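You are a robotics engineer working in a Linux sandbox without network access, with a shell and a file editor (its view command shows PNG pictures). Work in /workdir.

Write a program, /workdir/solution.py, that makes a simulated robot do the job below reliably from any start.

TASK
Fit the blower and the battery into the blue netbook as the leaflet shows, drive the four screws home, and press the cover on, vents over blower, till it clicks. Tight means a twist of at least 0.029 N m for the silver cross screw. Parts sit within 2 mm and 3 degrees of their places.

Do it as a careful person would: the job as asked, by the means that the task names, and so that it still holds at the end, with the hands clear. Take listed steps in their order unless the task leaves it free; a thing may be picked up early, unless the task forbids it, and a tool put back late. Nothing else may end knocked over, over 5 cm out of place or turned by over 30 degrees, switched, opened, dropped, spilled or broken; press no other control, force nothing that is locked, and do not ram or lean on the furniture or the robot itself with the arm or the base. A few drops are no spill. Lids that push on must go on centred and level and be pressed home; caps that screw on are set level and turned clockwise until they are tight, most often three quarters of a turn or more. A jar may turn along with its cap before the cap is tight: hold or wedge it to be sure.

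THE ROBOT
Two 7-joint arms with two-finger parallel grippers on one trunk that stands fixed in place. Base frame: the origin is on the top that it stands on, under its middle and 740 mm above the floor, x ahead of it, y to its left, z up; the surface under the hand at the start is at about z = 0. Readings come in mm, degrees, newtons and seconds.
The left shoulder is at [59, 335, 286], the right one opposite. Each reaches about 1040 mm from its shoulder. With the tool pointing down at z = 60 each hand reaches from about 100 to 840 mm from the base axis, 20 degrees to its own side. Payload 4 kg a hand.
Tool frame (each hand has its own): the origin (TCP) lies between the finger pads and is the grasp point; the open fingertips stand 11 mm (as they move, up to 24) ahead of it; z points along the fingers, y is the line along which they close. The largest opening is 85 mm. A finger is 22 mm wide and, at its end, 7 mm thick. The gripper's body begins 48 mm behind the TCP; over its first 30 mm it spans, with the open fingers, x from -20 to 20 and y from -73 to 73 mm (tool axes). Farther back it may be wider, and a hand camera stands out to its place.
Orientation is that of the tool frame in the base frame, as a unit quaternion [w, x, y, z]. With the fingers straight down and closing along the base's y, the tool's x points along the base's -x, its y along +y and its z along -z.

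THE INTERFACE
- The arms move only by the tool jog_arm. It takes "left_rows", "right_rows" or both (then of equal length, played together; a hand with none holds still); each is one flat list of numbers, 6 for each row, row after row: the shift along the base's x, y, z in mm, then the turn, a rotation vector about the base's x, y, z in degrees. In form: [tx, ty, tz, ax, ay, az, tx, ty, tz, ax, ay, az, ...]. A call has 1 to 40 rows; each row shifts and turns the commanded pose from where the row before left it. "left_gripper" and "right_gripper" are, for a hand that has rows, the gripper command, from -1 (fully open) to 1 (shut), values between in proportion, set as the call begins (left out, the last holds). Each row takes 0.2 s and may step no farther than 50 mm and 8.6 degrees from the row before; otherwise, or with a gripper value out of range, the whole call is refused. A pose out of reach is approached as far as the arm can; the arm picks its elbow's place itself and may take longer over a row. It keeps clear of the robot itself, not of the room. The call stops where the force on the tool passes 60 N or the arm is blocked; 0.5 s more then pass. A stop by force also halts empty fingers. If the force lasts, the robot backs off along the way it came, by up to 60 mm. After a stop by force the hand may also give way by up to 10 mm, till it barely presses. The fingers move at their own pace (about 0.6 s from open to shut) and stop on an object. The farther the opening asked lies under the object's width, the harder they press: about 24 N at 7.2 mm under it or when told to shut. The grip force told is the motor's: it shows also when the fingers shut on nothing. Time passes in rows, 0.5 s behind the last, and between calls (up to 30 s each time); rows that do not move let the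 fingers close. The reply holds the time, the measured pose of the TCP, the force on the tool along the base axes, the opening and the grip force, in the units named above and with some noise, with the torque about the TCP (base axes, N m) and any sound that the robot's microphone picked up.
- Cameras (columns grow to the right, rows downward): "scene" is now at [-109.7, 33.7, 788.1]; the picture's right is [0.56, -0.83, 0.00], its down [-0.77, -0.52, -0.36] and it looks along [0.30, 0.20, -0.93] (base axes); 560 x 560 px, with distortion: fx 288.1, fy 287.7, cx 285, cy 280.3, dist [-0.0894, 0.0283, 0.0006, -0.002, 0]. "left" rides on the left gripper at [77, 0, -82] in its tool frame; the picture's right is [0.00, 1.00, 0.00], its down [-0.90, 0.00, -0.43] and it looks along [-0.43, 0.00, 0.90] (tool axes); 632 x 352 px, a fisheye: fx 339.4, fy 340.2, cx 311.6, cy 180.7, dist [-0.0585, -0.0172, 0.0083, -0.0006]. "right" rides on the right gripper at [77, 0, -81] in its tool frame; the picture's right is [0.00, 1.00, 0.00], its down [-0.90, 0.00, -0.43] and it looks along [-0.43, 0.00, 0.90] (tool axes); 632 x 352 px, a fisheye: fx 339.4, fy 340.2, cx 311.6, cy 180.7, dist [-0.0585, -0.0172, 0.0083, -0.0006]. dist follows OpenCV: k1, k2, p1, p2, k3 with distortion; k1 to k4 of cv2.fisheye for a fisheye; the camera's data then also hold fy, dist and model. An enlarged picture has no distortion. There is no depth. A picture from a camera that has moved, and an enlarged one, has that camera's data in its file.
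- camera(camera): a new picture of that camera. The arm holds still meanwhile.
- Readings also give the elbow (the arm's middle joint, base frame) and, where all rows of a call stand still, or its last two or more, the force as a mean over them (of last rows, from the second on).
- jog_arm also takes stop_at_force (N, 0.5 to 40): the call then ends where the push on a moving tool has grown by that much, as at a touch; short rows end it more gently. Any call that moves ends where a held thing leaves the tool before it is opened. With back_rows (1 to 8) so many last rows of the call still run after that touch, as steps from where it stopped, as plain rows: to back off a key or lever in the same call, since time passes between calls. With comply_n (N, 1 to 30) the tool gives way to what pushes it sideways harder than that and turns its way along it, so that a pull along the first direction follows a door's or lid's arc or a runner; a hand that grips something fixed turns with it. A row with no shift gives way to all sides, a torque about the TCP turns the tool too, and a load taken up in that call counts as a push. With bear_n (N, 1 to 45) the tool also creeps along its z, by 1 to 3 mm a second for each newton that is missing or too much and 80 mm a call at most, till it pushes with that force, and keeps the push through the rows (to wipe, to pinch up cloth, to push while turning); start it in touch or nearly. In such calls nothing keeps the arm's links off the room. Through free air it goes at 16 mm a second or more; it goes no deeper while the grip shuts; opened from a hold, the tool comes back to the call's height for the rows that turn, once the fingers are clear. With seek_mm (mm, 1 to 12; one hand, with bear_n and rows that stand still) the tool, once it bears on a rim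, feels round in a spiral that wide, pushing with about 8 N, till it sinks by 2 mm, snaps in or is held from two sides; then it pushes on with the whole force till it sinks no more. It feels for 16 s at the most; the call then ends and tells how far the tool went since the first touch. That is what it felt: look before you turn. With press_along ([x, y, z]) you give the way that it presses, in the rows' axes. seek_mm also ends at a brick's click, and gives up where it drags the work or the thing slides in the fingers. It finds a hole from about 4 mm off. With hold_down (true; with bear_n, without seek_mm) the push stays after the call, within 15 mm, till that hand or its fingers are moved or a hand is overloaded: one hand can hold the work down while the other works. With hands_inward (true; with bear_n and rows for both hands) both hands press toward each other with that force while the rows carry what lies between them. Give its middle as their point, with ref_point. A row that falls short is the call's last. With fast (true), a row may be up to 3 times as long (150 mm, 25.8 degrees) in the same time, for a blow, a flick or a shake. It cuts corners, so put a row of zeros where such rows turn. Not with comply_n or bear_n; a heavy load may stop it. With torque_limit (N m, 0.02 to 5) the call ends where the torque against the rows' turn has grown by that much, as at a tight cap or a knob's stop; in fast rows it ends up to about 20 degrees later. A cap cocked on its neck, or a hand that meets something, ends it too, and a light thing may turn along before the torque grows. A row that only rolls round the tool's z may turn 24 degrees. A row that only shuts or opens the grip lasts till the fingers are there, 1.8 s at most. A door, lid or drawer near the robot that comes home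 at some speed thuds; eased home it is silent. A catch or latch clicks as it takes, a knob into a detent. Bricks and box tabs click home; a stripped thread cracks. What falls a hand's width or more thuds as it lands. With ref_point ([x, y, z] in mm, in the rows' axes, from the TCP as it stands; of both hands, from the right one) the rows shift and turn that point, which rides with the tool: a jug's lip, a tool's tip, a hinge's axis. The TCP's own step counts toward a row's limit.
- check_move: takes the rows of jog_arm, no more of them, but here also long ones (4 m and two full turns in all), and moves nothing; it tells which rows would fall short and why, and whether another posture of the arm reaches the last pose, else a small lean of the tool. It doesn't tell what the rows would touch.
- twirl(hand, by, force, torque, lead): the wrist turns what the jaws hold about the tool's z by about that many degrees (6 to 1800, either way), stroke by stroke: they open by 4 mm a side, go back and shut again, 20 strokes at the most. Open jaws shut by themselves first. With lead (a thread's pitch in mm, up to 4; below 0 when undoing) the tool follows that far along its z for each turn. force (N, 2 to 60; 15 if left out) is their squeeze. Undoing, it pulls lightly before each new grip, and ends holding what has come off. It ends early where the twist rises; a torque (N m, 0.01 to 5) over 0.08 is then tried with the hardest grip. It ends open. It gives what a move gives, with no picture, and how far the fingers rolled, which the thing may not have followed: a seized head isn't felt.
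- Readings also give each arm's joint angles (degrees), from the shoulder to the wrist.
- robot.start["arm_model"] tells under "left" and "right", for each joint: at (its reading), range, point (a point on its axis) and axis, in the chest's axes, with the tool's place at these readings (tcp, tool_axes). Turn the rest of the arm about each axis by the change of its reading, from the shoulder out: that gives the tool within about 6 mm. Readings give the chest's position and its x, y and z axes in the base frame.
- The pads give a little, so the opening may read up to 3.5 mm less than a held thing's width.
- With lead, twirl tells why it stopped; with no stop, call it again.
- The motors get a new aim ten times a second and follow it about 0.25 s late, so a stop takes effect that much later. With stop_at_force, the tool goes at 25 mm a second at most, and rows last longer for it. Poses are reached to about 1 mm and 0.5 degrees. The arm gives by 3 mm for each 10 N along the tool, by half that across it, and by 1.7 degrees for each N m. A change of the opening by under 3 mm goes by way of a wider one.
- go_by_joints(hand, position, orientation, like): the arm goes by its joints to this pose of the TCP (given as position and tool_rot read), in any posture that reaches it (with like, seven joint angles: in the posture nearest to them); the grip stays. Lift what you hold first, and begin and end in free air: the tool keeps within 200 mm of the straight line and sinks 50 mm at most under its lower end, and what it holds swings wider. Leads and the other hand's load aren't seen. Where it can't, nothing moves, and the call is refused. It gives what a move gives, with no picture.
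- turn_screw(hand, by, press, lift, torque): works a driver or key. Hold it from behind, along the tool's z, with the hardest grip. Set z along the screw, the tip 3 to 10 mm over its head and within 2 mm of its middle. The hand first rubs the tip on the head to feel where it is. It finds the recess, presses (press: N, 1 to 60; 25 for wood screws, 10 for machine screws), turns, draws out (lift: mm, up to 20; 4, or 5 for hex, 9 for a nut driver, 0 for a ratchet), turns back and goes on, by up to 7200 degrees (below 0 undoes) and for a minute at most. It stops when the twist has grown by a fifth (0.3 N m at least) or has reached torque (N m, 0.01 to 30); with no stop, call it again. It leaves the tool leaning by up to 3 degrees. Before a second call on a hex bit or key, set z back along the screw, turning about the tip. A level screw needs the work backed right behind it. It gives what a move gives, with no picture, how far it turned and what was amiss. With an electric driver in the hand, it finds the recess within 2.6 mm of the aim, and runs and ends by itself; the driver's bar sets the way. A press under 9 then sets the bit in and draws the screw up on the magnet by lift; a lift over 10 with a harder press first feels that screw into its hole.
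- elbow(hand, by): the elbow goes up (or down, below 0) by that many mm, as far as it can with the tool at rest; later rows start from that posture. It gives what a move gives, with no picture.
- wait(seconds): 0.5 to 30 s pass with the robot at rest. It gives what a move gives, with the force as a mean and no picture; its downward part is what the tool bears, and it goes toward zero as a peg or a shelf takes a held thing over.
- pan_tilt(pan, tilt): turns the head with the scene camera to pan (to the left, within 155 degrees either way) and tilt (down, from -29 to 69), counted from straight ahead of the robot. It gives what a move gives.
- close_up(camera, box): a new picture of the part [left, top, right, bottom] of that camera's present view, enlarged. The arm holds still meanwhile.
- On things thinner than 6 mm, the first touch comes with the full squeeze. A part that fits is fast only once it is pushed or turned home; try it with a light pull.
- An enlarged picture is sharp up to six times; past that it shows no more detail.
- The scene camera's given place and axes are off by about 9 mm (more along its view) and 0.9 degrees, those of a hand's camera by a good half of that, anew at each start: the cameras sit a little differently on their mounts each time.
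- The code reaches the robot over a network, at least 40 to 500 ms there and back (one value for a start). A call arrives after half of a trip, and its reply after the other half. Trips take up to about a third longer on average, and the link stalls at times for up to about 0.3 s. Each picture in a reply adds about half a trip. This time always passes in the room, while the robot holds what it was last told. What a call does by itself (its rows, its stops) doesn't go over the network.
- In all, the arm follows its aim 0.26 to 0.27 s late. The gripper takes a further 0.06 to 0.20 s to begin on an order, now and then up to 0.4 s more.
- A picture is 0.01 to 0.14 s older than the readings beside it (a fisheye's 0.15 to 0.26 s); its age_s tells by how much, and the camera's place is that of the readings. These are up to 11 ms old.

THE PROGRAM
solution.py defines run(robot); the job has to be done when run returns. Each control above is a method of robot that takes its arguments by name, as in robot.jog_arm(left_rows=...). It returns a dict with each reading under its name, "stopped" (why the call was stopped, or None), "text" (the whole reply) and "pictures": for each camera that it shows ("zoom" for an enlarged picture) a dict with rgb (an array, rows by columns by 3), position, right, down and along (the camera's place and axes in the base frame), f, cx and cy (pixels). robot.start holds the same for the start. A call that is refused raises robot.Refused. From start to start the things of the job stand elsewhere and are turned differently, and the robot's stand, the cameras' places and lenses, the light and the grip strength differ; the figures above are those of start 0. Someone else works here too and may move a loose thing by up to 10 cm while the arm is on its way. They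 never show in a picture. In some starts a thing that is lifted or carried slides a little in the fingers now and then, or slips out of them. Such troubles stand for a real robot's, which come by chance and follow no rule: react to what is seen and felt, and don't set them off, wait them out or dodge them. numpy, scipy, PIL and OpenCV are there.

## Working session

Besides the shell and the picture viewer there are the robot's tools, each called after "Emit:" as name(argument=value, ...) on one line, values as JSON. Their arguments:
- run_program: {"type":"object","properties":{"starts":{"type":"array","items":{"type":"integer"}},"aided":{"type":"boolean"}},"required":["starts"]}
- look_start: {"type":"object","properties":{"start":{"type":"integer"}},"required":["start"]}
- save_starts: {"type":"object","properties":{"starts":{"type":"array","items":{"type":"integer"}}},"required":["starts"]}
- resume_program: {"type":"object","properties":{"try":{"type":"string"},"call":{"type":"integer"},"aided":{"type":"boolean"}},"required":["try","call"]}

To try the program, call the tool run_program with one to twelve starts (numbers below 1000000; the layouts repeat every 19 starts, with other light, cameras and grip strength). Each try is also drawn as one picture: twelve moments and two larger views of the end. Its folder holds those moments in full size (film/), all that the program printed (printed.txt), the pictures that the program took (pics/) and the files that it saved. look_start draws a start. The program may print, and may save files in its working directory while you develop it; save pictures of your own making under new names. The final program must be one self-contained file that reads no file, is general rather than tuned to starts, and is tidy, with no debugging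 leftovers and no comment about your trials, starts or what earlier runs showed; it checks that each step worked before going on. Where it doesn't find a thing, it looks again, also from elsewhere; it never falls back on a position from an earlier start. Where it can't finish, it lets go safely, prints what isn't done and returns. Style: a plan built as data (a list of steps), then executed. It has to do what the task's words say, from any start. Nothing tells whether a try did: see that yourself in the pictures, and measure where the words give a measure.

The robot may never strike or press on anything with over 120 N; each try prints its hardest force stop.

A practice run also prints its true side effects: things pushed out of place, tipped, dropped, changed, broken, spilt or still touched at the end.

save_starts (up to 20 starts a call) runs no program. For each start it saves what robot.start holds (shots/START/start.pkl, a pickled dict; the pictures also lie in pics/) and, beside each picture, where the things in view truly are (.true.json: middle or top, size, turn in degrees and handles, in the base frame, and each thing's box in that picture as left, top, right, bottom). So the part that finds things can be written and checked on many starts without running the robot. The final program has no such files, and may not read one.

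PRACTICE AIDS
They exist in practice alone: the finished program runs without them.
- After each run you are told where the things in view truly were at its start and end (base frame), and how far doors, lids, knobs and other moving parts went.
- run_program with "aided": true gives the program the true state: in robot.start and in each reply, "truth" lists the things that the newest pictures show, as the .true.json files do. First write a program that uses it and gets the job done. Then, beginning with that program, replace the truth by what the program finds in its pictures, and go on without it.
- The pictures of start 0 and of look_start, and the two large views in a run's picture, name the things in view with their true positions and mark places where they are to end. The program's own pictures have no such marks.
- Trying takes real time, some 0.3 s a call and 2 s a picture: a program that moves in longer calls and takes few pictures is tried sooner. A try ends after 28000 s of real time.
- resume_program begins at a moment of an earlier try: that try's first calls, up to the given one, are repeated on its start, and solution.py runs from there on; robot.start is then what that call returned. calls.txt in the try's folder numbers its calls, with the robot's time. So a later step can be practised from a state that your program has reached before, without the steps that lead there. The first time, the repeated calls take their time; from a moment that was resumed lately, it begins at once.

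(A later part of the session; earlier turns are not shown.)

```bash
cd /workdir && cat src/e_arms.py src/f_motion.py
```

```text
# ---------------------------------------------------------------- the robot's body

TRUNK = [box(flat(yaw=yaw), (-47, 47), (-28, 28), (0, 70)) for yaw in (0, 45, 90, 135)] + [
    box(flat(), (-70, 66), (-28, 28), (70, 112)),
    box(frame(turn=(0, -10.7, 0)), (-25, 25), (-25, 25), (100, 800)),
    box(flat(-150, 0, 830), (-90, 90), (-90, 90), (-90, 90))]
PARKED = (0, -25, 0, 45, 0, 60)
FINGER_BALLS = 10


def fingertips(opening):
    """How far the fingertips stand ahead of the TCP."""
    return np.sqrt(57.15 ** 2 - (opening / 2 - 5.4) ** 2) - 32.5


def hand_balls(opening):
    """Balls (x, y, z, radius) in tool axes that fill the hand, the fingers' ends first."""
    tip, y = fingertips(opening), opening / 2
    side = np.array([(-6, y + 3, tip - 5, 5), (6, y + 3, tip - 5, 5), (-4, y + 6, tip - 14, 7), (4, y + 6, tip - 14, 7),
                     (0, y + 7, tip - 26, 11), (0, y + 11, tip - 42, 16), (0, y + 13, tip - 62, 21),
                     (0, y / 2 + 24, -62, 25), (50, 20, -155, 32)])
    middle = [(85, 0, -92, 27), (-40, 0, -92, 26)] + [(0, 0, z, 43) for z in range(-88, -300, -42)]
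    return np.vstack([np.stack([side, side * (1, -1, 1, 1)], 1).reshape(-1, 4), middle])


def hand_outline(opening):
    """Corners of the blocks of the hand that its own camera sees."""
    tip, y = fingertips(opening), opening / 2
    side = [corners((-11.5, 11.5), (y - 0.3, y + 8), (tip - 40, tip + 0.7)),
            corners((-8, 8), (y, y + 17), (tip - 40, tip - 5)),
            corners((-20, 20), (y - 4, y + 30), (tip - 62, tip - 38)),
            np.vstack([corners((-20, 20), (y - 6, y + 34), (tip - 58,)), corners((-20, 20), (4, 75), (-60,))])]
    return side + [block * (1, -1, 1) for block in side] + [corners((-32, 30), (-70, 70), (-72, -50))]


def spin(angles, axis):
    return Rotation.from_rotvec(np.multiply.outer(angles, np.eye(3)[axis])).as_matrix()


class Linkage:
    """An arm as a chain of z and y joints. Postures are rows of seven joint angles."""

    def __init__(self, model, chest):
        points, axes = np.array(model["point"]) + chest, unit(np.array(model["axis"]))
        tcp, self.tool = np.array(model["tcp"]) + chest, np.array(model["tool_axes"]).T
        for joint in reversed(range(7)):
            undo = Rotation.from_rotvec(-np.radians(model["at"][joint]) * axes[joint]).as_matrix()
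            points[joint + 1:] = (points[joint + 1:] - points[joint]) @ undo.T + points[joint]
            axes[joint + 1:] = axes[joint + 1:] @ undo.T
            tcp, self.tool = undo @ (tcp - points[joint]) + points[joint], undo @ self.tool
        self.limits, self.signs = np.array(model["range"], float), np.sign(axes.sum(1))
        self.shoulder = np.r_[points[0, :2], points[1, 2]]
        self.upper, self.fore, self.hand = np.diff([*points[1::2, 2], tcp[2]])

    def forward(self, postures):
        """Elbows, wrists and tool poses."""
        angles = np.radians(np.atleast_2d(postures)) * self.signs
        turns = list(itertools.accumulate((spin(angles[:, j], 2 - j % 2) for j in range(7)), np.matmul))
        elbows = self.shoulder + self.upper * turns[1][..., 2]
        wrists = elbows + self.fore * turns[3][..., 2]
        poses = np.tile(np.eye(4), (len(angles), 1, 1))
        poses[:, :3, :3], poses[:, :3, 3] = turns[6] @ self.tool, wrists + self.hand * turns[6][..., 2]
        return elbows, wrists, poses

    def solve(self, poses, swivels):
        """Elbow-up postures for these poses, with the third joint at `swivels`, and the degrees to spare."""
        poses = np.reshape(poses, (-1, 4, 4))
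        x, y, z = (poses[:, :3, 3] - self.hand * poses[:, :3, 2] - self.shoulder).T
        cosine = (x * x + y * y + z * z - self.upper ** 2 - self.fore ** 2) / (2 * self.upper * self.fore)
        bend, swivel = np.arccos(np.clip(cosine, -1, 1)), np.radians(swivels) * self.signs[2] + 0 * x
        out, aside = self.fore * np.sin(bend) * np.array([np.cos(swivel), np.sin(swivel)])
        ahead = np.sqrt(np.maximum(x * x + y * y - aside ** 2, 0))
        first = [np.arctan2(y, x) - np.arctan2(aside, ahead),
                 np.arctan2(ahead, z) - np.arctan2(out, self.upper + self.fore * np.cos(bend)), swivel, bend]
        forearm = spin(first[0], 2) @ spin(first[1], 1) @ spin(swivel, 2) @ spin(bend, 1)
        rest = forearm.transpose(0, 2, 1) @ poses[:, :3, :3] @ self.tool.T
        way = np.where(rest[:, 0, 2] < 0, -1, 1)
        last = [np.arctan2(way * rest[:, 1, 2], way * rest[:, 0, 2]), way * np.arccos(np.clip(rest[:, 2, 2], -1, 1)),
                np.arctan2(way * rest[:, 2, 1], -way * rest[:, 2, 0])]
        postures = (np.degrees(np.stack(first + last, 1)) * self.signs + 180) % 360 - 180
        spare = np.minimum(postures - self.limits[:, 0], self.limits[:, 1] - postures)
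        spare[:, 3] = np.minimum(4 * spare[:, 3], postures[:, 3] - 8)
        return postures, np.where(ahead > 0, spare.min(1), -99)

    def allows(self, postures):
        return bool(np.all((postures >= self.limits[:, 0] - 1) & (postures <= self.limits[:, 1] + 1)))

    def raised(self, posture, height):
        """The posture with the tool lifted to `height`, and drawn in where the arm is too short for that."""
        _, (wrist,), (pose,) = self.forward(posture)
        lift = height - pose[2, 3]
        if lift < 5:
            return posture
        reach = wrist + (0, 0, lift) - self.shoulder
        most = np.sqrt(max((self.upper + self.fore - 12) ** 2 - reach[2] ** 2, 0))
        inward = reach[:2] * min(0, most / length(reach[:2]) - 1)
        (lifted,), (spare,) = self.solve(flat(*inward, lift) @ pose, posture[2])
        return lifted if spare > 0 and np.abs(lifted - posture).max() < 120 else posture

    def balls(self, postures, tool_balls):
        """Centres and radii of balls that fill the arm: five for the upper arm, five for the forearm, the rest."""
        elbows, wrists, poses = self.forward(postures)
        shares = np.linspace(0.2, 1, 5)[:, None]
        return (np.concatenate([self.shoulder + shares * (elbows - self.shoulder)[:, None],
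                                elbows[:, None] + shares * (wrists - elbows)[:, None],
                                tool_balls[:, :3] @ poses[:, :3, :3].transpose(0, 2, 1) + poses[:, None, :3, 3]], 1),
                np.r_[[52] * 5, [47] * 5, tool_balls[:, 3]])

    def post(self):
        """Centres and radii of balls that fill the arm's fixed part."""
        return np.linspace(self.shoulder * (1, 1, 0.05), self.shoulder, 8), np.full(8, 51.0)


def ball_gaps(centres, radii, others, other_radii):
    return (length(centres[:, :, None] - others) - radii[:, None] - other_radii).min((1, 2))


# ---------------------------------------------------------------- cameras and hands

class Slipped(Trouble):
    """The held thing has left the fingers."""


class Stuck(Trouble):
    """The robot has refused a call."""


class Link:
    """The robot with its newest readings."""

    def __init__(self, robot):
        self.robot, self.now, self.heard = robot, robot.start, ""

    def call(self, control, **arguments):
        plain = {name: value.ravel().tolist() if isinstance(value, (np.ndarray, np.generic)) and np.ndim(value)
                 else value for name, value in arguments.items()}
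        try:
            reply = getattr(self.robot, control)(**plain)
        except self.robot.Refused as refusal:
            raise Stuck(f"{control} was refused: {refusal}") from None
        if "left_position" in reply:
            self.now = reply
        self.heard += " ".join(line for line in reply["text"].splitlines() if "heard" in line)
        return reply


class Camera:
    """Takes enlarged pictures of chosen places and marks where the robot hides the view."""

    def __init__(self, link, name, hands):
        self.link, self.name, self.hands = link, name, hands
        self.lens, self.mount = link.robot.start["pictures"][name], np.zeros(6)
        self.carrier, self.aim = None, np.eye(4)

    def look(self, point, radius, at_load=False):
        """A picture of everything within `radius` of the point, or None if the camera doesn't face it."""
        lens, (rows, columns) = self.lens, self.lens["rgb"].shape[:2]
        x, y, z = apply(inverse(self.carrier @ frame(self.mount[:3], self.mount[3:]) @ self.aim), point)
        bearing, width = np.arctan2(np.hypot(x, y), z), np.arctan2(radius, length(np.array([x, y, z])))
        angles = np.clip([bearing, bearing + width, bearing - width], -1.2, 1.2)
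        spread = angles if lens["model"] == "fisheye" else np.tan(np.clip(angles, -1, 1))
        spread = lens["f"] * spread * (1 + lens["dist"][0] * spread ** 2 + lens["dist"][1] * spread ** 4)
        column, row = np.array([lens["cx"], lens["cy"]]) + spread[0] * unit(np.array([x, y]))
        wide = max((spread[1] - spread[2]) / 2, columns / 12)
        if not (-wide / 2 < column < columns + wide / 2 and -wide / 2 < row < rows + wide / 2):
            return None
        wide = min(wide, columns / 2 - 2)
        column, row = np.clip(column, wide, columns - 1 - wide), np.clip(row, 10, rows - 11)
        high = min(wide, row, rows - 1 - row)
        reply = self.link.call("close_up", camera=self.name,
                               box=np.round([column - wide, row - high, column + wide, row + high]).astype(int))
        view = View(reply["pictures"]["zoom"], self.carrier, self.mount)
        self.mark_robot(view, at_load)
        return view

    def mark_robot(self, view, at_load):
        directions = unit(corners(*[(-1, 0, 1)] * 3)) * 1.12
        for block in TRUNK[:5]:
            view.hide(block.corners())
        for low, high in itertools.pairwise(np.linspace(-1, 1, 9) * TRUNK[5].half[2]):
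            view.hide(apply(TRUNK[5].pose, corners((-22, 22), (-22, 22), (low, high))))
        for hand in self.hands.values():
            for centre, radius in zip(*hand.body(with_hand=hand.side != self.name)):
                view.hide(centre + (radius + 4) * directions)
            if hand.side == self.name:
                for block in hand_outline(hand.opening):
                    view.hide(apply(hand.pose, block))
            if len(hand.load) and not at_load:
                view.hide(apply(hand.pose, np.vstack([ball[:3] + 1.4 * ball[3] * directions for ball in hand.load])))


class Head(Camera):
    def face(self, pan, tilt):
        self.link.call("pan_tilt", pan=pan, tilt=tilt)
        picture = self.link.call("camera", camera="scene")["pictures"]["scene"]
        self.carrier = frame(picture["position"])
        self.carrier[:3, :3] = axes_of(picture)


Stance = namedtuple("Stance", "pose posture score")
SWIVELS = (0, -25, 25, -50, 50)
UNFIT, NO_LOAD = -1000.0, np.zeros((0, 4))
DETOURS = np.array([[15, 0, 0, 0, 0, 0, 0], [0, 10, 0, -20, 0, 10, 0], [0, 0, 20, 0, 0, 0, 0], [0, 0, 0, 0, 0, 0, 50]])


class Hand(Camera):
    """An arm, its gripper and its camera. `room` maps names to the boxes that it must keep clear of."""

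    def __init__(self, link, side, hands, room):
        super().__init__(link, side, hands)
        self.side, self.room, self.calibrated = side, room, False
        self.linkage = Linkage(link.now["arm_model"][side], np.array(link.now["chest position"]))
        self.eye = frame(apply(inverse(self.pose), self.lens["position"]))
        self.aim[:3, :3] = self.pose[:3, :3].T @ axes_of(self.lens)
        self.load, self.still, self.trail = NO_LOAD, False, []

    def reading(self, name):
        return np.array(self.link.now[f"{self.side}_{name}"], float)

    @property
    def pose(self):
        pose = frame(self.reading("position"))
        pose[:3, :3] = Rotation.from_quat(np.roll(self.reading("tool_rot"), -1)).as_matrix()
        return pose

    @property
    def posture(self):
        return self.reading("joint angles")

    @property
    def opening(self):
        return float(self.reading("opening"))

    def look(self, point, radius, at_load=False):
        if not self.still:
            self.link.call("wait", seconds=0.5)
        self.carrier, self.still = self.pose @ self.eye, True
        return super().look(point, radius, at_load)

    def body(self, with_hand=True, parked=False):
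        (centres,), radii = self.linkage.balls([*PARKED, 0] if parked else self.posture, hand_balls(self.opening))
        post, post_radii = self.linkage.post()
        count = len(radii) if with_hand else 10
        return np.vstack([post, centres[:count]]), np.r_[post_radii, radii[:count]]

    # -- planning

    def clearance(self, postures, opening, load=NO_LOAD, touching=(), alone=False):
        """The least gap to anything in each posture.

        The fingers' ends and the load may meet `touching`. If `alone`, the other arm counts as parked.
        """
        own = hand_balls(opening)
        centres, radii = self.linkage.balls(postures, np.vstack([own, load]))
        rest = np.r_[:10, 10 + FINGER_BALLS:10 + len(own)]
        gaps = [ball_gaps(centres[:, 7:], radii[7:], *self.linkage.post()),
                ball_gaps(centres[:, 10:], radii[10:], centres[:, None, :3], radii[:3])]
        gaps += [ball_gaps(centres, radii, *hand.body(parked=alone)) - 15
                 for hand in self.hands.values() if hand is not self]
        for name, blocks in self.room.items():
            tested = rest if name in touching else slice(None)
            gaps += [(block.distance(centres[:, tested]) - radii[tested]).min(1) for block in blocks]
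        return np.min(gaps, 0)

    def stances(self, poses, opening, load=NO_LOAD, touching=(), rise=0.0, stroke=0, spindle=DOWN, near=None):
        """For each pose, the best posture and how good it is, there and `rise` higher.

        The tool must be able to turn clockwise by `stroke` about `spindle`, which is a pose in its own axes.
        The elbow swings to either side in such strokes.
        """
        poses = np.reshape(poses, (-1, 4, 4))
        best = [Stance(pose, None, UNFIT) for pose in poses]
        trials = [(lift, 0, 0) for lift in {0.0, rise}]
        trials += [(0, roll, swing) for roll in np.linspace(0, stroke, 5) for swing in (0, 40, -40) if stroke]
        for swivel in SWIVELS[:1] if stroke else SWIVELS:
            postures, spare = self.linkage.solve(poses, swivel)
            alive = np.flatnonzero([room > 2 and stance.score < 30 for room, stance in zip(spare, best)])
            gap = np.full(len(poses), 25.0)
            for lift, roll, swing in trials:
                if len(alive):
                    turned = flat(z=lift) @ poses[alive] @ spindle @ flat(yaw=-roll) @ inverse(spindle)
                    tried, room = self.linkage.solve(turned, swivel + swing)
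                    if not swing:
                        wrapped = np.abs(postures[alive, 6] + roll * self.linkage.signs[6] - tried[:, 6]) > 120
                        spare[alive] = np.minimum(spare[alive], room - 4 * bool(stroke) - 99 * wrapped)
                    gap[alive] = np.minimum(gap[alive], self.clearance(tried, opening, load, touching, True))
                    alive = alive[(spare[alive] > 2) & (gap[alive] > -3)]
            way = np.abs(postures - (self.posture if near is None else near)).max(1)
            scores = gap + 2 * np.minimum(gap - 6, 0) + np.minimum(spare, 12) - 0.08 * abs(swivel) - 0.02 * way
            for i in alive:
                if scores[i] > best[i].score:
                    best[i] = Stance(poses[i], postures[i], scores[i])
        return best

    def stance(self, poses, opening, costs=0.0, **demands):
        """The best of these poses after their costs."""
        options = self.stances(poses, opening, **demands)
        scores = np.array([option.score for option in options]) - costs
        return options[scores.argmax()]._replace(score=scores.max())

    def route(self, start, goal):
        """Postures that lead from `start` to `goal` clear of everything, as low as that can be done, or None."""
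        rng = np.random.default_rng(0)
        ends = self.linkage.forward([start, goal])[2][:, :3, 3]
        end_gaps = self.clearance([start, goal], self.opening, self.load)

        def margin(path):
            """By how much the path keeps the gap that is wanted: 20 mm, less near an end that has less."""
            steps = np.vstack([np.linspace(a, b, int(np.abs(b - a).max() / 1.5) + 2) for a, b in itertools.pairwise(path)])
            ways = length(self.linkage.forward(steps)[2][:, None, :3, 3] - ends)
            wanted = np.minimum((end_gaps - 2 + 0.15 * ways).min(1), 20)
            gaps = self.clearance(steps, self.opening, self.load)
            return (gaps - wanted).min(), (gaps - np.minimum(wanted, 4)).min()

        def paths():
            """Ways over the top at rising heights, with detours once the straight ones are 100 mm higher."""
            heights = (0, 25, 50, 85, 130, 180, 250, 350, 450)
            tops = {height: [self.linkage.raised(end, ends[:, 2].min() + height) for end in (start, goal)] for height in heights}
            tries = [(height + 100 * (count > 0) + 6 * count, height, count) for height in heights for count in range(25)]
            for _, height, count in sorted(tries):
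                up, down = tops[height]
                yield [start, up, *[(up + down) / 2 + rng.normal(size=4) @ DETOURS] * (count > 0), down, goal]

        best, most = None, -np.inf
        for path in filter(self.linkage.allows, paths()):
            spare, safety = margin(path)
            if spare >= 0:
                return path
            if spare > most and safety > -4:
                best, most = path, spare
        return best

    # -- moving

    def command(self, control, **arguments):
        self.still = False
        reply = self.link.call(control, **arguments)
        if len(self.load) and ("left the tool" in reply["text"] or self.opening < 2.5):
            self.load = NO_LOAD
            raise Slipped("the held thing slipped out of the fingers")
        return reply

    def hop(self, pose, posture, halvings=4):
        """Go by the joints. If the robot sees no way, go in two halves, or a short way along a straight line."""
        quaternion = np.roll(Rotation.from_matrix(pose[:3, :3]).as_quat(), 1)
        try:
            reply = self.command("go_by_joints", hand=self.side, position=pose[:3, 3], orientation=quaternion,
                                 like=np.array(posture, float))
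        except Stuck:
            if np.abs(posture - self.posture).max() < 15 or not halvings:
                return self.glide(pose)
            half = (posture + self.posture) / 2
            self.hop(self.linkage.forward(half)[2][0], half, halvings - 1)
            return self.hop(pose, posture, halvings - 1)
        if reply["stopped"] and length(self.pose[:3, 3] - pose[:3, 3]) > 3:
            raise Trouble(f"the {self.side} arm was stopped: {reply['stopped']}")

    def glide(self, pose):
        way = np.r_[(pose - self.pose)[:3, 3], turn_of(pose @ inverse(self.pose))]
        count = min(40, int(max(length(way[:3]) / 8, length(way[3:]) / 4)) + 1)
        self.jog([way / count] * count)
        if length(self.pose[:3, 3] - pose[:3, 3]) > 6:
            raise Trouble(f"the {self.side} arm can't get to {np.round(pose[:3, 3])}")

    def follow(self, path):
        for a, b in itertools.pairwise(path):
            if np.abs(b - a).max() > 0.01:
                for posture in np.linspace(a, b, int(np.abs(b - a)[:6].max() / 45) + 2)[1:]:
                    yield posture

    def travel(self, stance):
        """Go to the stance. If there is no way from here, go back the way the arm came, and on from there."""
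        for back in range(len(self.trail) + 1):
            retreat = [self.posture, *self.trail[::-1][:back]]
            path = self.route(retreat[-1], stance.posture)
            if path:
                break
        else:
            raise Trouble(f"the {self.side} arm has no free way")
        self.trail = (self.trail[:len(self.trail) - back] + path)[-10:]
        *between, last = [*self.follow(retreat + path)] or [stance.posture]
        for posture in between:
            self.hop(self.linkage.forward(posture)[2][0], posture)
        self.hop(stance.pose, last)

    def nudge(self, pose):
        """A short and straight move that leaves the elbow where it is."""
        (posture,), _ = self.linkage.solve(pose, self.posture[2])
        self.hop(pose, posture)

    def approach(self, stance, rise):
        """Go to the place `rise` above the stance."""
        above = flat(z=rise) @ stance.pose
        self.travel(Stance(above, self.linkage.solve(above, stance.posture[2])[0][0], stance.score))

    def settle(self, pose, within=0.6):
        """Move to a pose close by, and aim off by a part of what is missed till it is reached."""
        aim = pose
        for tries in range(3):
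            miss = (pose - self.pose)[:3, 3]
            if length(miss * (1, 1, 0.6)) < within and length(turn_of(inverse(pose) @ self.pose)) < within:
                return
            aim = flat(*np.clip(miss, -1, 1) / 2) @ aim if tries else pose
            self.nudge(aim)

    def jog(self, rows, **options):
        return self.command("jog_arm", **{self.side + "_rows": np.array(rows, float)}, **options)

    def roll(self, angle, pose, first=(), **options):
        """After the `first` rows, turn the tool about the z axis of `pose`, which rides with it."""
        count = int(np.ceil(abs(angle) / 8.5))
        return self.jog([*first] + [[0, 0, 0, *(angle / count * pose[:3, 2])]] * count,
                        ref_point=(pose - self.pose)[:3, 3], **options)

    def lift(self, height):
        self.nudge(flat(z=height) @ self.pose)

    def touch(self, depth, force, step=1.0):
        """Go down by `depth` at most, till something is met. True if it was."""
        count = min(40, int(np.ceil(depth / step)))
        return bool(self.jog([[0, 0, -depth / count, 0, 0, 0]] * count, stop_at_force=force)["stopped"])

    def fingers(self, opening):
        if opening > 0:
            self.load = NO_LOAD
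        self.jog([0] * 6, **{self.side + "_gripper": float(np.clip(1 - opening / 42.6, -1, 1))})

    def face(self, point, distance, slant=0, yaws=range(0, 360, 15), roll=None):
        """Bring the camera `distance` from the point, `slant` degrees from straight above it, with a free view.

        `roll` is an angle wished for the last joint.
        """
        poses, costs = [], []
        for farther, ahead, off, yaw in itertools.product((0, 50, 120), (10, 25), (0, -10, 12, 25), yaws):
            pose = flat(*point, yaw) @ DOWN @ frame(turn=(0, -slant - off, 0)) @ flat(z=-distance - farther)
            poses.append(pose @ frame(turn=(0, ahead, 0)) @ inverse(self.eye))
            costs.append(0.1 * farther + 0.8 * abs(off))
        poses, costs = np.array(poses), np.array(costs)
        rays = np.linspace(point, (poses @ self.eye)[:, :3, 3], 16)[2:]
        blocks = [block for blocks in self.room.values() for block in blocks if block.distance(point) > 4]
        blocked = np.min([block.distance(rays) for block in blocks], (0, 1)) < 5
        costs += 25 * blocked
        if roll is not None:
            costs += 0.25 * np.abs(self.linkage.solve(poses, 0)[0][:, 6] - roll)
        for most in (5, 15, np.inf):
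            tried = np.flatnonzero(costs <= costs.min() + most)
            stance = self.stance(poses[tried], self.opening, costs[tried], load=self.load)
            if stance.score > 28 - costs.min() - most:
                break
        if stance.posture is None:
            raise Trouble(f"the {self.side} hand can't get a view of {np.round(point[:2])}")
        self.travel(stance)

    def park(self):
        posture = np.r_[PARKED, self.posture[6]]
        if np.abs(posture - self.posture).max() > 12:
            self.travel(Stance(self.linkage.forward(posture)[2][0], posture, 0))
```

```bash
cd /workdir && cat src/c_vision.py src/d_finding.py
```

```text
# ---------------------------------------------------------------- pictures

class View:
    """An enlarged picture. `mount` is the shared correction of its camera's given place and axes."""

    def __init__(self, picture, carrier, mount):
        self.rgb = picture["rgb"].astype(np.float32)
        self.f, self.centre = picture["f"], np.array([picture["cx"], picture["cy"]])
        self.carrier, self.mount, self.aim = carrier, mount, np.eye(4)
        self.aim[:3, :3] = carrier[:3, :3].T @ axes_of(picture)
        self.clear = (self.rgb.sum(-1) > 0).astype(np.uint8)
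        self.clear[:2] = self.clear[-2:] = self.clear[:, :2] = self.clear[:, -2:] = 0

    @property
    def camera(self):
        return self.carrier @ frame(self.mount[:3], self.mount[3:]) @ self.aim

    def pixels(self, points):
        local = apply(inverse(self.camera), points)
        return self.centre + self.f * local[..., :2] / np.maximum(local[..., 2:], 1e-3)

    def ground(self, pixels, height):
        """Where the rays through these pixels meet the level plane at `height`."""
        camera, offsets = self.camera, (np.asarray(pixels, float) - self.centre) / self.f
        rays = offsets @ camera[:3, :2].T + camera[:3, 2]
        return camera[:3, 3] + rays * (height - camera[2, 3]) / np.minimum(rays[..., 2:], -0.05)

    def sample(self, points):
        """The colours at a grid of points, and where they are not hidden."""
        pixels = np.clip(self.pixels(points), -9, 9999).astype(np.float32)
        return (cv2.remap(self.rgb, pixels, None, cv2.INTER_LINEAR),
                cv2.remap(self.clear, pixels, None, cv2.INTER_NEAREST) > 0)

    def hide(self, points):
        """Mark the convex body with these corners as part of the robot."""
        ahead = apply(inverse(self.camera), points)[:, 2] > 5
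        if ahead.sum() > 2:
            hull = cv2.convexHull(np.clip(self.pixels(points[ahead]), -2e4, 2e4).astype(np.int32))
            cv2.fillConvexPoly(self.clear, hull, 0)


def axes_of(picture):
    left, _, right = np.linalg.svd(np.stack([picture["right"], picture["down"], picture["along"]], 1))
    return left @ right


def by_camera(views):
    return [list(own) for _, own in itertools.groupby(views, lambda view: id(view.mount))]


class Chart:
    """Pictures laid flat on a level plane. Columns run along x, rows along y.

    Where pictures overlap the sharpest counts, but the first picture's camera goes before others.
    """

    def __init__(self, views, low, high, height, scale):
        self.low, self.scale = np.array(low[:2], float), scale
        xs, ys = (np.arange(low[i], high[i], scale) for i in (0, 1))
        self.rgb = np.zeros((len(ys), len(xs), 3), np.float32)
        self.views, self.height, self.source = views, height, np.full(self.rgb.shape[:2], -1)
        sharpness = np.zeros(self.rgb.shape[:2], np.float32)
        for index, view in enumerate(views):
            reach = view.ground(corners(*[(0, len(view.rgb))] * 2), height)[:, :2]
            (c0, r0), (c1, r1) = np.maximum(self.cell([reach.min(0), reach.max(0)]), 0).astype(int)
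            grid = np.stack(np.broadcast_arrays(xs[c0:c1], ys[r0:r1, None], height), -1)
            if not grid.size:
                continue
            detail = view.f / length(grid - view.camera[:3, 3])
            sharp, view.rgb = view.rgb, cv2.GaussianBlur(view.rgb, (0, 0), max(0.3, 0.4 * scale * detail.mean()))
            colours, clear = view.sample(grid)
            view.rgb = sharp
            detail += 100 * (view.mount is views[0].mount)
            better = clear & (detail > sharpness[r0:r1, c0:c1])
            self.rgb[r0:r1, c0:c1][better] = colours[better]
            sharpness[r0:r1, c0:c1][better] = detail[better]
            self.source[r0:r1, c0:c1][better] = index
        self.seen = sharpness > 0

    def cell(self, points):
        return (np.asarray(points, float)[..., :2] - self.low) / self.scale

    def place(self, cells):
        return self.low + np.asarray(cells, float) * self.scale

    def at(self, mask, points):
        column, row = np.moveaxis(np.clip(self.cell(points), 0, np.array(mask.shape[::-1]) - 1).astype(int), -1, 0)
        return mask[row, column]

    def filled(self, outline):
        hull = cv2.convexHull(np.round(self.cell(outline)).astype(np.int32))
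        return cv2.fillConvexPoly(np.zeros(self.seen.shape, np.uint8), hull, 1) > 0

    def shadow(self, blocks):
        """The part of the chart in which these boxes show."""
        mask = np.zeros_like(self.seen)
        for index in np.unique(self.source[self.seen]):
            view, part = self.views[index], self.source == index
            for block in blocks:
                mask |= part & self.filled(view.ground(view.pixels(block.corners()), self.height))
        return mask


def shades(rgb):
    """Brightness and two colour differences; light and colour cast only add to them."""
    red, green, blue = np.moveaxis(np.log(np.asarray(rgb, np.float32) + 10), -1, 0)
    return np.stack([(red + green + blue) / 3, blue - red, green - (red + blue) / 2], -1)


def peaks(score, spacing, count, least):
    """The highest separate peaks of a picture, as (column, row, value)."""
    score, found = score.copy(), []
    while len(found) < count and score.max() > least:
        row, column = np.unravel_index(score.argmax(), score.shape)
        found.append((column, row, score[row, column]))
        cv2.circle(score, (int(column), int(row)), int(spacing), float(least), -1)
    return found


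def likely_poses(model, views, low, high, base, yaws=range(0, 360, 6), cells=32):
    """Level poses, within a rectangle of the table, at which the pictures resemble the model; the best first."""
    scale = model.radius / cells
    margin = (int(model.radius / scale) + 4) * scale
    chart = Chart(views, np.subtract(low, margin), np.add(high, margin + scale), base + model.level, scale)
    if not chart.seen.any():
        return []
    image = shades(chart.rgb)
    image[~chart.seen] = np.median(image[chart.seen], 0)
    image = cv2.GaussianBlur(image - image.mean((0, 1)), (0, 0), 0.8)
    found = []
    for yaw in (0,) if model.round else yaws:
        paint, mask = model.painted(yaw, scale)
        mask = (mask / mask.sum()).astype(np.float32)
        paint = cv2.GaussianBlur(shades(paint), (0, 0), 0.8)
        paint -= np.einsum("ij,ijk->k", mask, paint)
        power = np.einsum("ij,ijk->", mask, paint ** 2)
        inner = np.s_[len(mask) // 2:-(len(mask) // 2), len(mask) // 2:-(len(mask) // 2)]
        spread = (cv2.filter2D((image ** 2).sum(-1), -1, mask) - (cv2.filter2D(image, -1, mask) ** 2).sum(-1))[inner]
        score = cv2.matchTemplate(image, paint * mask[..., None], cv2.TM_CCORR)
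        score /= np.sqrt(power * (np.maximum(spread, 0) + 0.1 * power))
        found += [(value, flat(*(chart.place((column, row)) + margin), base, yaw))
                  for column, row, value in peaks(score, 16, 2, 0.25)]
    best = []
    for _, pose in sorted(found, key=lambda entry: -entry[0]):
        if all(apart(pose, other) > model.radius / 4 or pose[:2, 0] @ other[:2, 0] < 0.9 for other in best):
            best.append(pose)
    return best[:4]


Match = namedtuple("Match", "view shown points pixels across found offsets")
Fit = namedtuple("Fit", "pose score shown")


def match_edges(model, pose, view, reach):
    """For each edge point that shows, the strongest fitting edge within `reach` mm across it."""
    eye = view.camera[:3, 3]
    points, shown = model.edges(apply(inverse(pose), eye))
    places, normals = apply(pose, points), model.normals @ pose[:3, :3].T
    tangents = np.cross(pose[:3, 2], normals)
    pixel = np.median(length(places - eye)) / view.f
    step = max(pixel * 0.7, reach / 12)
    count = int(np.ceil(max(reach, 2 * pixel) / step))
    offsets = np.arange(-count - 3, count + 4) * step
    lines = places[:, None] + offsets[:, None] * normals[:, None]
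    samples = [view.sample(lines + side * step * tangents[:, None]) for side in (-1.5, 0, 1.5)]
    shown &= samples[1][1].all(1)
    colours = sum(sample[0] for sample in samples) / 3
    inward = cv2.filter2D(colours, -1, np.array([[0.5, 1, 0, -1, -0.5]]))[:, 2:-2]
    strength = np.where(model.contrasts.any(1)[:, None], np.sum(inward * model.contrasts[:, None], -1), length(inward))
    strength /= colours.mean((1, 2))[:, None] + 30
    middle, inner = strength[:, 1:-1], offsets[3:-3]
    ridges = (middle >= strength[:, :-2]) & (middle >= strength[:, 2:]) & (middle > 0.07)
    best = np.argmax(ridges * np.minimum(middle, 0.6) * np.exp(-(inner / inner[-1]) ** 2), 1)
    rows = np.arange(len(best))
    a, b, c = (strength[rows, best + i] for i in range(3))
    offset = inner[best] + step * np.clip(0.5 * (c - a) / np.maximum(2 * b - a - c, 1e-6), -1, 1)
    edge = places + offset[:, None] * normals
    pixels = view.pixels(edge)
    across = unit(view.pixels(edge + tangents) - pixels)[:, ::-1] * (1, -1) * (length(edge - eye) / view.f)[:, None]
    slack = max(0.45, 1.2 * pixel)
    return Match(view, shown, points[shown], pixels[shown], across[shown] * 0.45 / slack,
                 ridges[rows, best][shown], offset[shown] / slack)


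LEVEL = (10, 10, 0, 0, 0, 10)
LOOSE = (10, 10, 6, 4, 4, 10)
MOUNT_PLAY = (6, 6, 6, 0.6, 0.6, 0.6)


def measure(model, views, pose, reach, play=LEVEL, pivot=None, mount=None, seen=()):
    """Fit the model's edges to the pictures. The score is the share of edge points that agree.

    `play` is how far the pose may be off along and about the axes of `pivot`. With `mount`, that
    camera's correction is fitted too; `seen` are then the poses that the pictures show one by one.
    """
    pivot = pose if pivot is None else pivot
    rest, play = inverse(pivot) @ pose, np.array(play, float)

    def posed(values):
        if mount is not None:
            mount[:] = values[6:] * MOUNT_PLAY
        return pivot @ frame(values[:3] * play[:3], values[3:6] * play[3:]) @ rest

    def errors(values):
        trial = posed(values)
        misses = np.concatenate([np.sum((m.view.pixels(apply(trial, m.points)) - m.pixels) * m.across, 1)[m.found]
                                 for m in matches]) / width
        return np.r_[misses / np.sqrt(1 + np.abs(misses)) / (1 + misses ** 2 / 16) ** 0.25, 0.7 * values]

    values = np.zeros(6) if mount is None else np.r_[np.zeros(6), mount / MOUNT_PLAY]
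    for reach in np.geomspace(max(reach, 1), 0.8, 5):
        matches = ([match_edges(model, own, view, 1) for own, view in zip(seen, views)]
                   or [match_edges(model, posed(values), view, reach) for view in views])
        seen, width = (), reach / 3
        values = least_squares(errors, values, method="lm", diff_step=None, xtol=1e-4, max_nfev=120).x
    pose = posed(values)
    matches = [match_edges(model, pose, view, 0.8) for view in views]
    agree = np.concatenate([m.found & (np.abs(m.offsets) < 1) for m in matches])
    return Fit(pose, agree.sum() / (len(agree) + 4), np.any([m.shown for m in matches], 0).mean())


def convincing(fit):
    return fit.score > 0.6 and fit.shown > 0.2


def fit_lying(model, views, pose, reach):
    """Fit a thing that most likely lies level at the pose's height, but may not."""
    level = measure(model, views, flat(*pose[:3, 3], yaw_of(pose)), reach)
    if model.round or level.score > 0.93:
        return level
    loose = max((measure(model, views, start, reach, LOOSE) for start in (pose, level.pose)), key=lambda fit: fit.score)
    return loose if loose.score > level.score + 0.04 else level


def search(model, views, low, high, base):
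    """The best fit of the model within a rectangle of the table, or None. Each camera is asked by itself."""
    fits = []
    for own in by_camera(views):
        for rough in likely_poses(model, own, low, high, base):
            showing = [view for view in own if view.sample(apply(rough, model.points)[None])[1].mean() > 0.1]
            window = rough[:2, 3] + np.outer((-1, 1), (1, 1)) * model.radius / 16
            for pose in likely_poses(model, showing, *window, base, yaw_of(rough) + np.linspace(-4.5, 4.5, 7), 70)[:1]:
                fits.append(fit_lying(model, showing, pose, 2 + model.radius / 25))
                if fits[-1].score > 0.75 and fits[-1].shown > 0.7:
                    return fits[-1]
    return max(filter(convincing, fits), key=lambda fit: fit.score * min(fit.shown, 0.6), default=None)


# ---------------------------------------------------------------- finding screws

Sighting = namedtuple("Sighting", "pose ring cross")


def fourfold(image, centre, scale):
    """How much of the pattern round this pixel repeats with each quarter turn."""
    rings = np.multiply.outer(np.arange(1.2, 2.2, 0.15), np.exp(2j * np.pi * np.arange(48) / 48)) / scale
    samples = cv2.remap(image, np.float32(centre[0] + rings.real), np.float32(centre[1] + rings.imag), cv2.INTER_LINEAR)
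    power = (np.abs(np.fft.rfft(samples) / 48) ** 2).mean(0)
    return power[4::4].sum() / (power[2:].sum() + 0.012 ** 2)


def screw_heads(views, middle, radius, base, count=1):
    """Where a round head with a cross in it shows, for screws that stand at the height `base`."""
    scale = 0.1 if radius < 20 else 0.22
    chart = Chart(views, middle[:2] - radius - 4, middle[:2] + radius + 4, base + SCREW.level, scale)
    if not chart.seen.any():
        return []
    image = cv2.GaussianBlur(shades(chart.rgb), (0, 0), max(0.7, 0.16 / scale)) * np.float32((1, 2, 4))
    slopes = (cv2.Sobel(image, -1, 1, 0) + 1j * cv2.Sobel(image, -1, 0, 1)) / (8 * scale)
    power = (np.abs(slopes) ** 2).sum(-1) + 0.05 ** 2
    weight, direction = power ** 0.25, (slopes ** 2).sum(-1) / power
    steps = np.arange(-int(4.5 / scale), int(4.5 / scale) + 1) * scale
    offsets = steps + 1j * steps[:, None]

    def gather(values, kernel):
        return cv2.filter2D(values.astype(np.float32), -1, kernel.astype(np.float32))

    rim, outward = np.exp(-((np.abs(offsets) - 3.1) / 0.5) ** 2), np.exp(2j * np.angle(offsets))
    ring = (gather(weight * direction.real, rim * outward.real)
            + gather(weight * direction.imag, rim * outward.imag)) / gather(weight, rim)
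    ring *= cv2.erode(chart.seen.astype(np.uint8), np.ones((int(5 / scale),) * 2), borderValue=0)
    return [Sighting(flat(*chart.place((column, row)), base), value, fourfold(image[..., 0], (column, row), scale))
            for column, row, value in peaks(ring, 5 / scale, count, 0.45)]


def is_screw(head):
    return head.ring > 0.7 and head.cross > 0.22


def screw_shows(view, pose):
    """Does a screw stand at this pose? From a slant it is its shank that stands out."""
    heads = screw_heads([view], pose[:3, 3], 4, pose[2, 3])
    shank, beside = (shades(view.sample(apply(pose, points)[None])[0][0]) for points in
                     (corners(range(-2, 3), range(-2, 3), (3,)), np.c_[disc(0, 0, 8), np.full(25, 3)]))
    return bool(heads and heads[0].ring > 0.6) or np.mean(length(shank - np.median(beside, 0)) > 0.2) > 0.2


# ---------------------------------------------------------------- the table and what stands on it

def table_pixels(chart):
    """Where the chart shows the bare green table."""
    tint = cv2.GaussianBlur(shades(chart.rgb), (0, 0), 0.8)
    greenish = chart.seen & (tint[..., 2] > 0.08) & (tint[..., 2] < 0.5)
    usual = np.median(tint[greenish], 0) if greenish.any() else np.zeros(3)
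    return chart.seen & np.all(np.abs(tint - usual) < (0.9, 0.25, 0.45 * usual[2]), -1)


def balanced(views):
    """One camera's views, with their colours scaled so that the table looks as it does to the others."""
    views = list(filter(None, views))
    chart = Chart(views, (-80, -700), (600, 750), 0, 5)
    table = chart.rgb[table_pixels(chart)]
    for view in views if len(table) else ():
        view.rgb *= MAT / np.median(table, 0)
    return views


def morph(mask, operation, size):
    kernel = cv2.getStructuringElement(cv2.MORPH_ELLIPSE, (2 * int(size) + 1,) * 2)
    return cv2.morphologyEx(mask.astype(np.uint8), operation, kernel) > 0


def patches(chart, mask, least, most=np.inf):
    """The outlines, on the table, of the mask's patches whose area lies within these bounds."""
    outlines, _ = cv2.findContours(mask.astype(np.uint8), cv2.RETR_EXTERNAL, cv2.CHAIN_APPROX_SIMPLE)
    return [chart.place(outline[:, 0]).astype(np.float32) for outline in outlines
            if least < cv2.contourArea(outline) * chart.scale ** 2 < most]


def specks(views, low, high, blocks):
    """The places of screw-sized things that lie by themselves on the table, outside these boxes."""
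    chart = Chart(views, low, high, 9, 0.5)
    table = table_pixels(chart)
    other = morph(~table, cv2.MORPH_CLOSE, 2) & ~chart.shadow(blocks)
    found = []
    for outline in patches(chart, other, 9, 130):
        middle, radius = cv2.minEnclosingCircle(outline)
        if radius < 10 and chart.at(table, disc(*middle, radius + 2)).mean() > 0.7:
            found.append(np.array(middle))
    return found


def leaflet_box(chart, table, hull):
    """The leaning board whose foot is the hull's longest side that faces the robot."""
    left, right = max(zip(hull, np.roll(hull, -1, 0)), key=lambda side: (side[0] - side[1])[1] - 2.5 * np.ptp(side, 0)[0])
    along = unit(left - right)
    on_line = hull[np.abs((hull - right) @ (along[1], -along[0])) < 9] @ along - right @ along
    ends = np.array([on_line.min(), on_line.max()])
    free = chart.at(table, right + np.outer(ends + (-14, 14), along))
    ends += max(0, 420 - np.ptp(ends)) * np.where(free, 0, (-1, 1))
    foot = flat(*right, 0, np.degrees(np.arctan2(-along[0], along[1])))
    return box(foot @ frame(turn=(0, 19, 0)), (0, 200), ends, (-100, 285))


class Terrain:
    """The cells of the table that are taken. Small patches count as low things, large ones as tall."""

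    LOW, HIGH, SCALE = (-120, -1100), (900, 1200), 2

    def __init__(self, chart, taken):
        self.chart, self.tall = chart, morph(morph(taken, cv2.MORPH_OPEN, 27), cv2.MORPH_DILATE, 14)
        self.mark(taken)

    def mark(self, taken):
        self.taken = taken
        self.layers = [(self.SCALE * cv2.distanceTransform(np.uint8(~mask), cv2.DIST_L2, 5).clip(0, 999), height)
                       for mask, height in ((taken, 22), (morph(taken & self.tall, cv2.MORPH_DILATE, 6), 80))]

    def add(self, outline):
        self.mark(self.taken | self.chart.filled(outline))

    def carve(self, view):
        """Free the cells in which a picture shows the bare table."""
        bare = table_pixels(Chart([view], self.LOW, self.HIGH, 0, self.SCALE))
        self.mark(morph(self.taken & ~bare, cv2.MORPH_OPEN, 2))

    def distance(self, points):
        return np.min([np.hypot(self.chart.at(gaps, points), np.maximum(np.asarray(points)[..., 2] - height, 0))
                       for gaps, height in self.layers], 0)


def surroundings(views, known):
    """The walls, the leaflets and whatever else stands on the table besides the `known` boxes."""
    chart = Chart(views, Terrain.LOW, Terrain.HIGH, 0, Terrain.SCALE)
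    table = table_pixels(chart)
    top = np.vstack([patch for patch in patches(chart, morph(table, cv2.MORPH_OPEN, 6), 20000) if patch[:, 0].min() < 400])
    far, right, left = top[top[:, 1] > -200, 0].max(), top[:, 1].min(), top[:, 1].max()
    walls = [box(flat(), (far, 3000), (-3000, 3000), (0, 3000)), box(flat(), (-3000, 3000), (left, 3000), (0, 3000))]
    (_, r0), (c1, r1) = chart.cell([(0, right + 30), (far - 30, left - 30)]).astype(int)
    busy = np.zeros_like(table)
    busy[r0:r1, :c1] = (morph(chart.seen, cv2.MORPH_ERODE, 10) & ~table)[r0:r1, :c1]
    busy &= ~morph(chart.shadow(known), cv2.MORPH_DILATE, 4)
    tint = shades(chart.rgb) - np.median(shades(chart.rgb[table]), 0)
    paper = busy & (tint[..., 0] > 0) & (np.abs(tint[..., 1]) < 0.35)
    leaflets = []
    for outline in patches(chart, morph(morph(paper, cv2.MORPH_CLOSE, 2), cv2.MORPH_OPEN, 1), 20000):
        hull = cv2.convexHull(outline)[:, 0]
        if hull[:, 0].min() > 200:
            leaflets.append(leaflet_box(chart, table, hull))
            busy &= ~morph(chart.filled(hull), cv2.MORPH_DILATE, 5)
    return {"walls": walls, "leaflets": leaflets, "clutter": [Terrain(chart, morph(busy, cv2.MORPH_OPEN, 2))]}
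```

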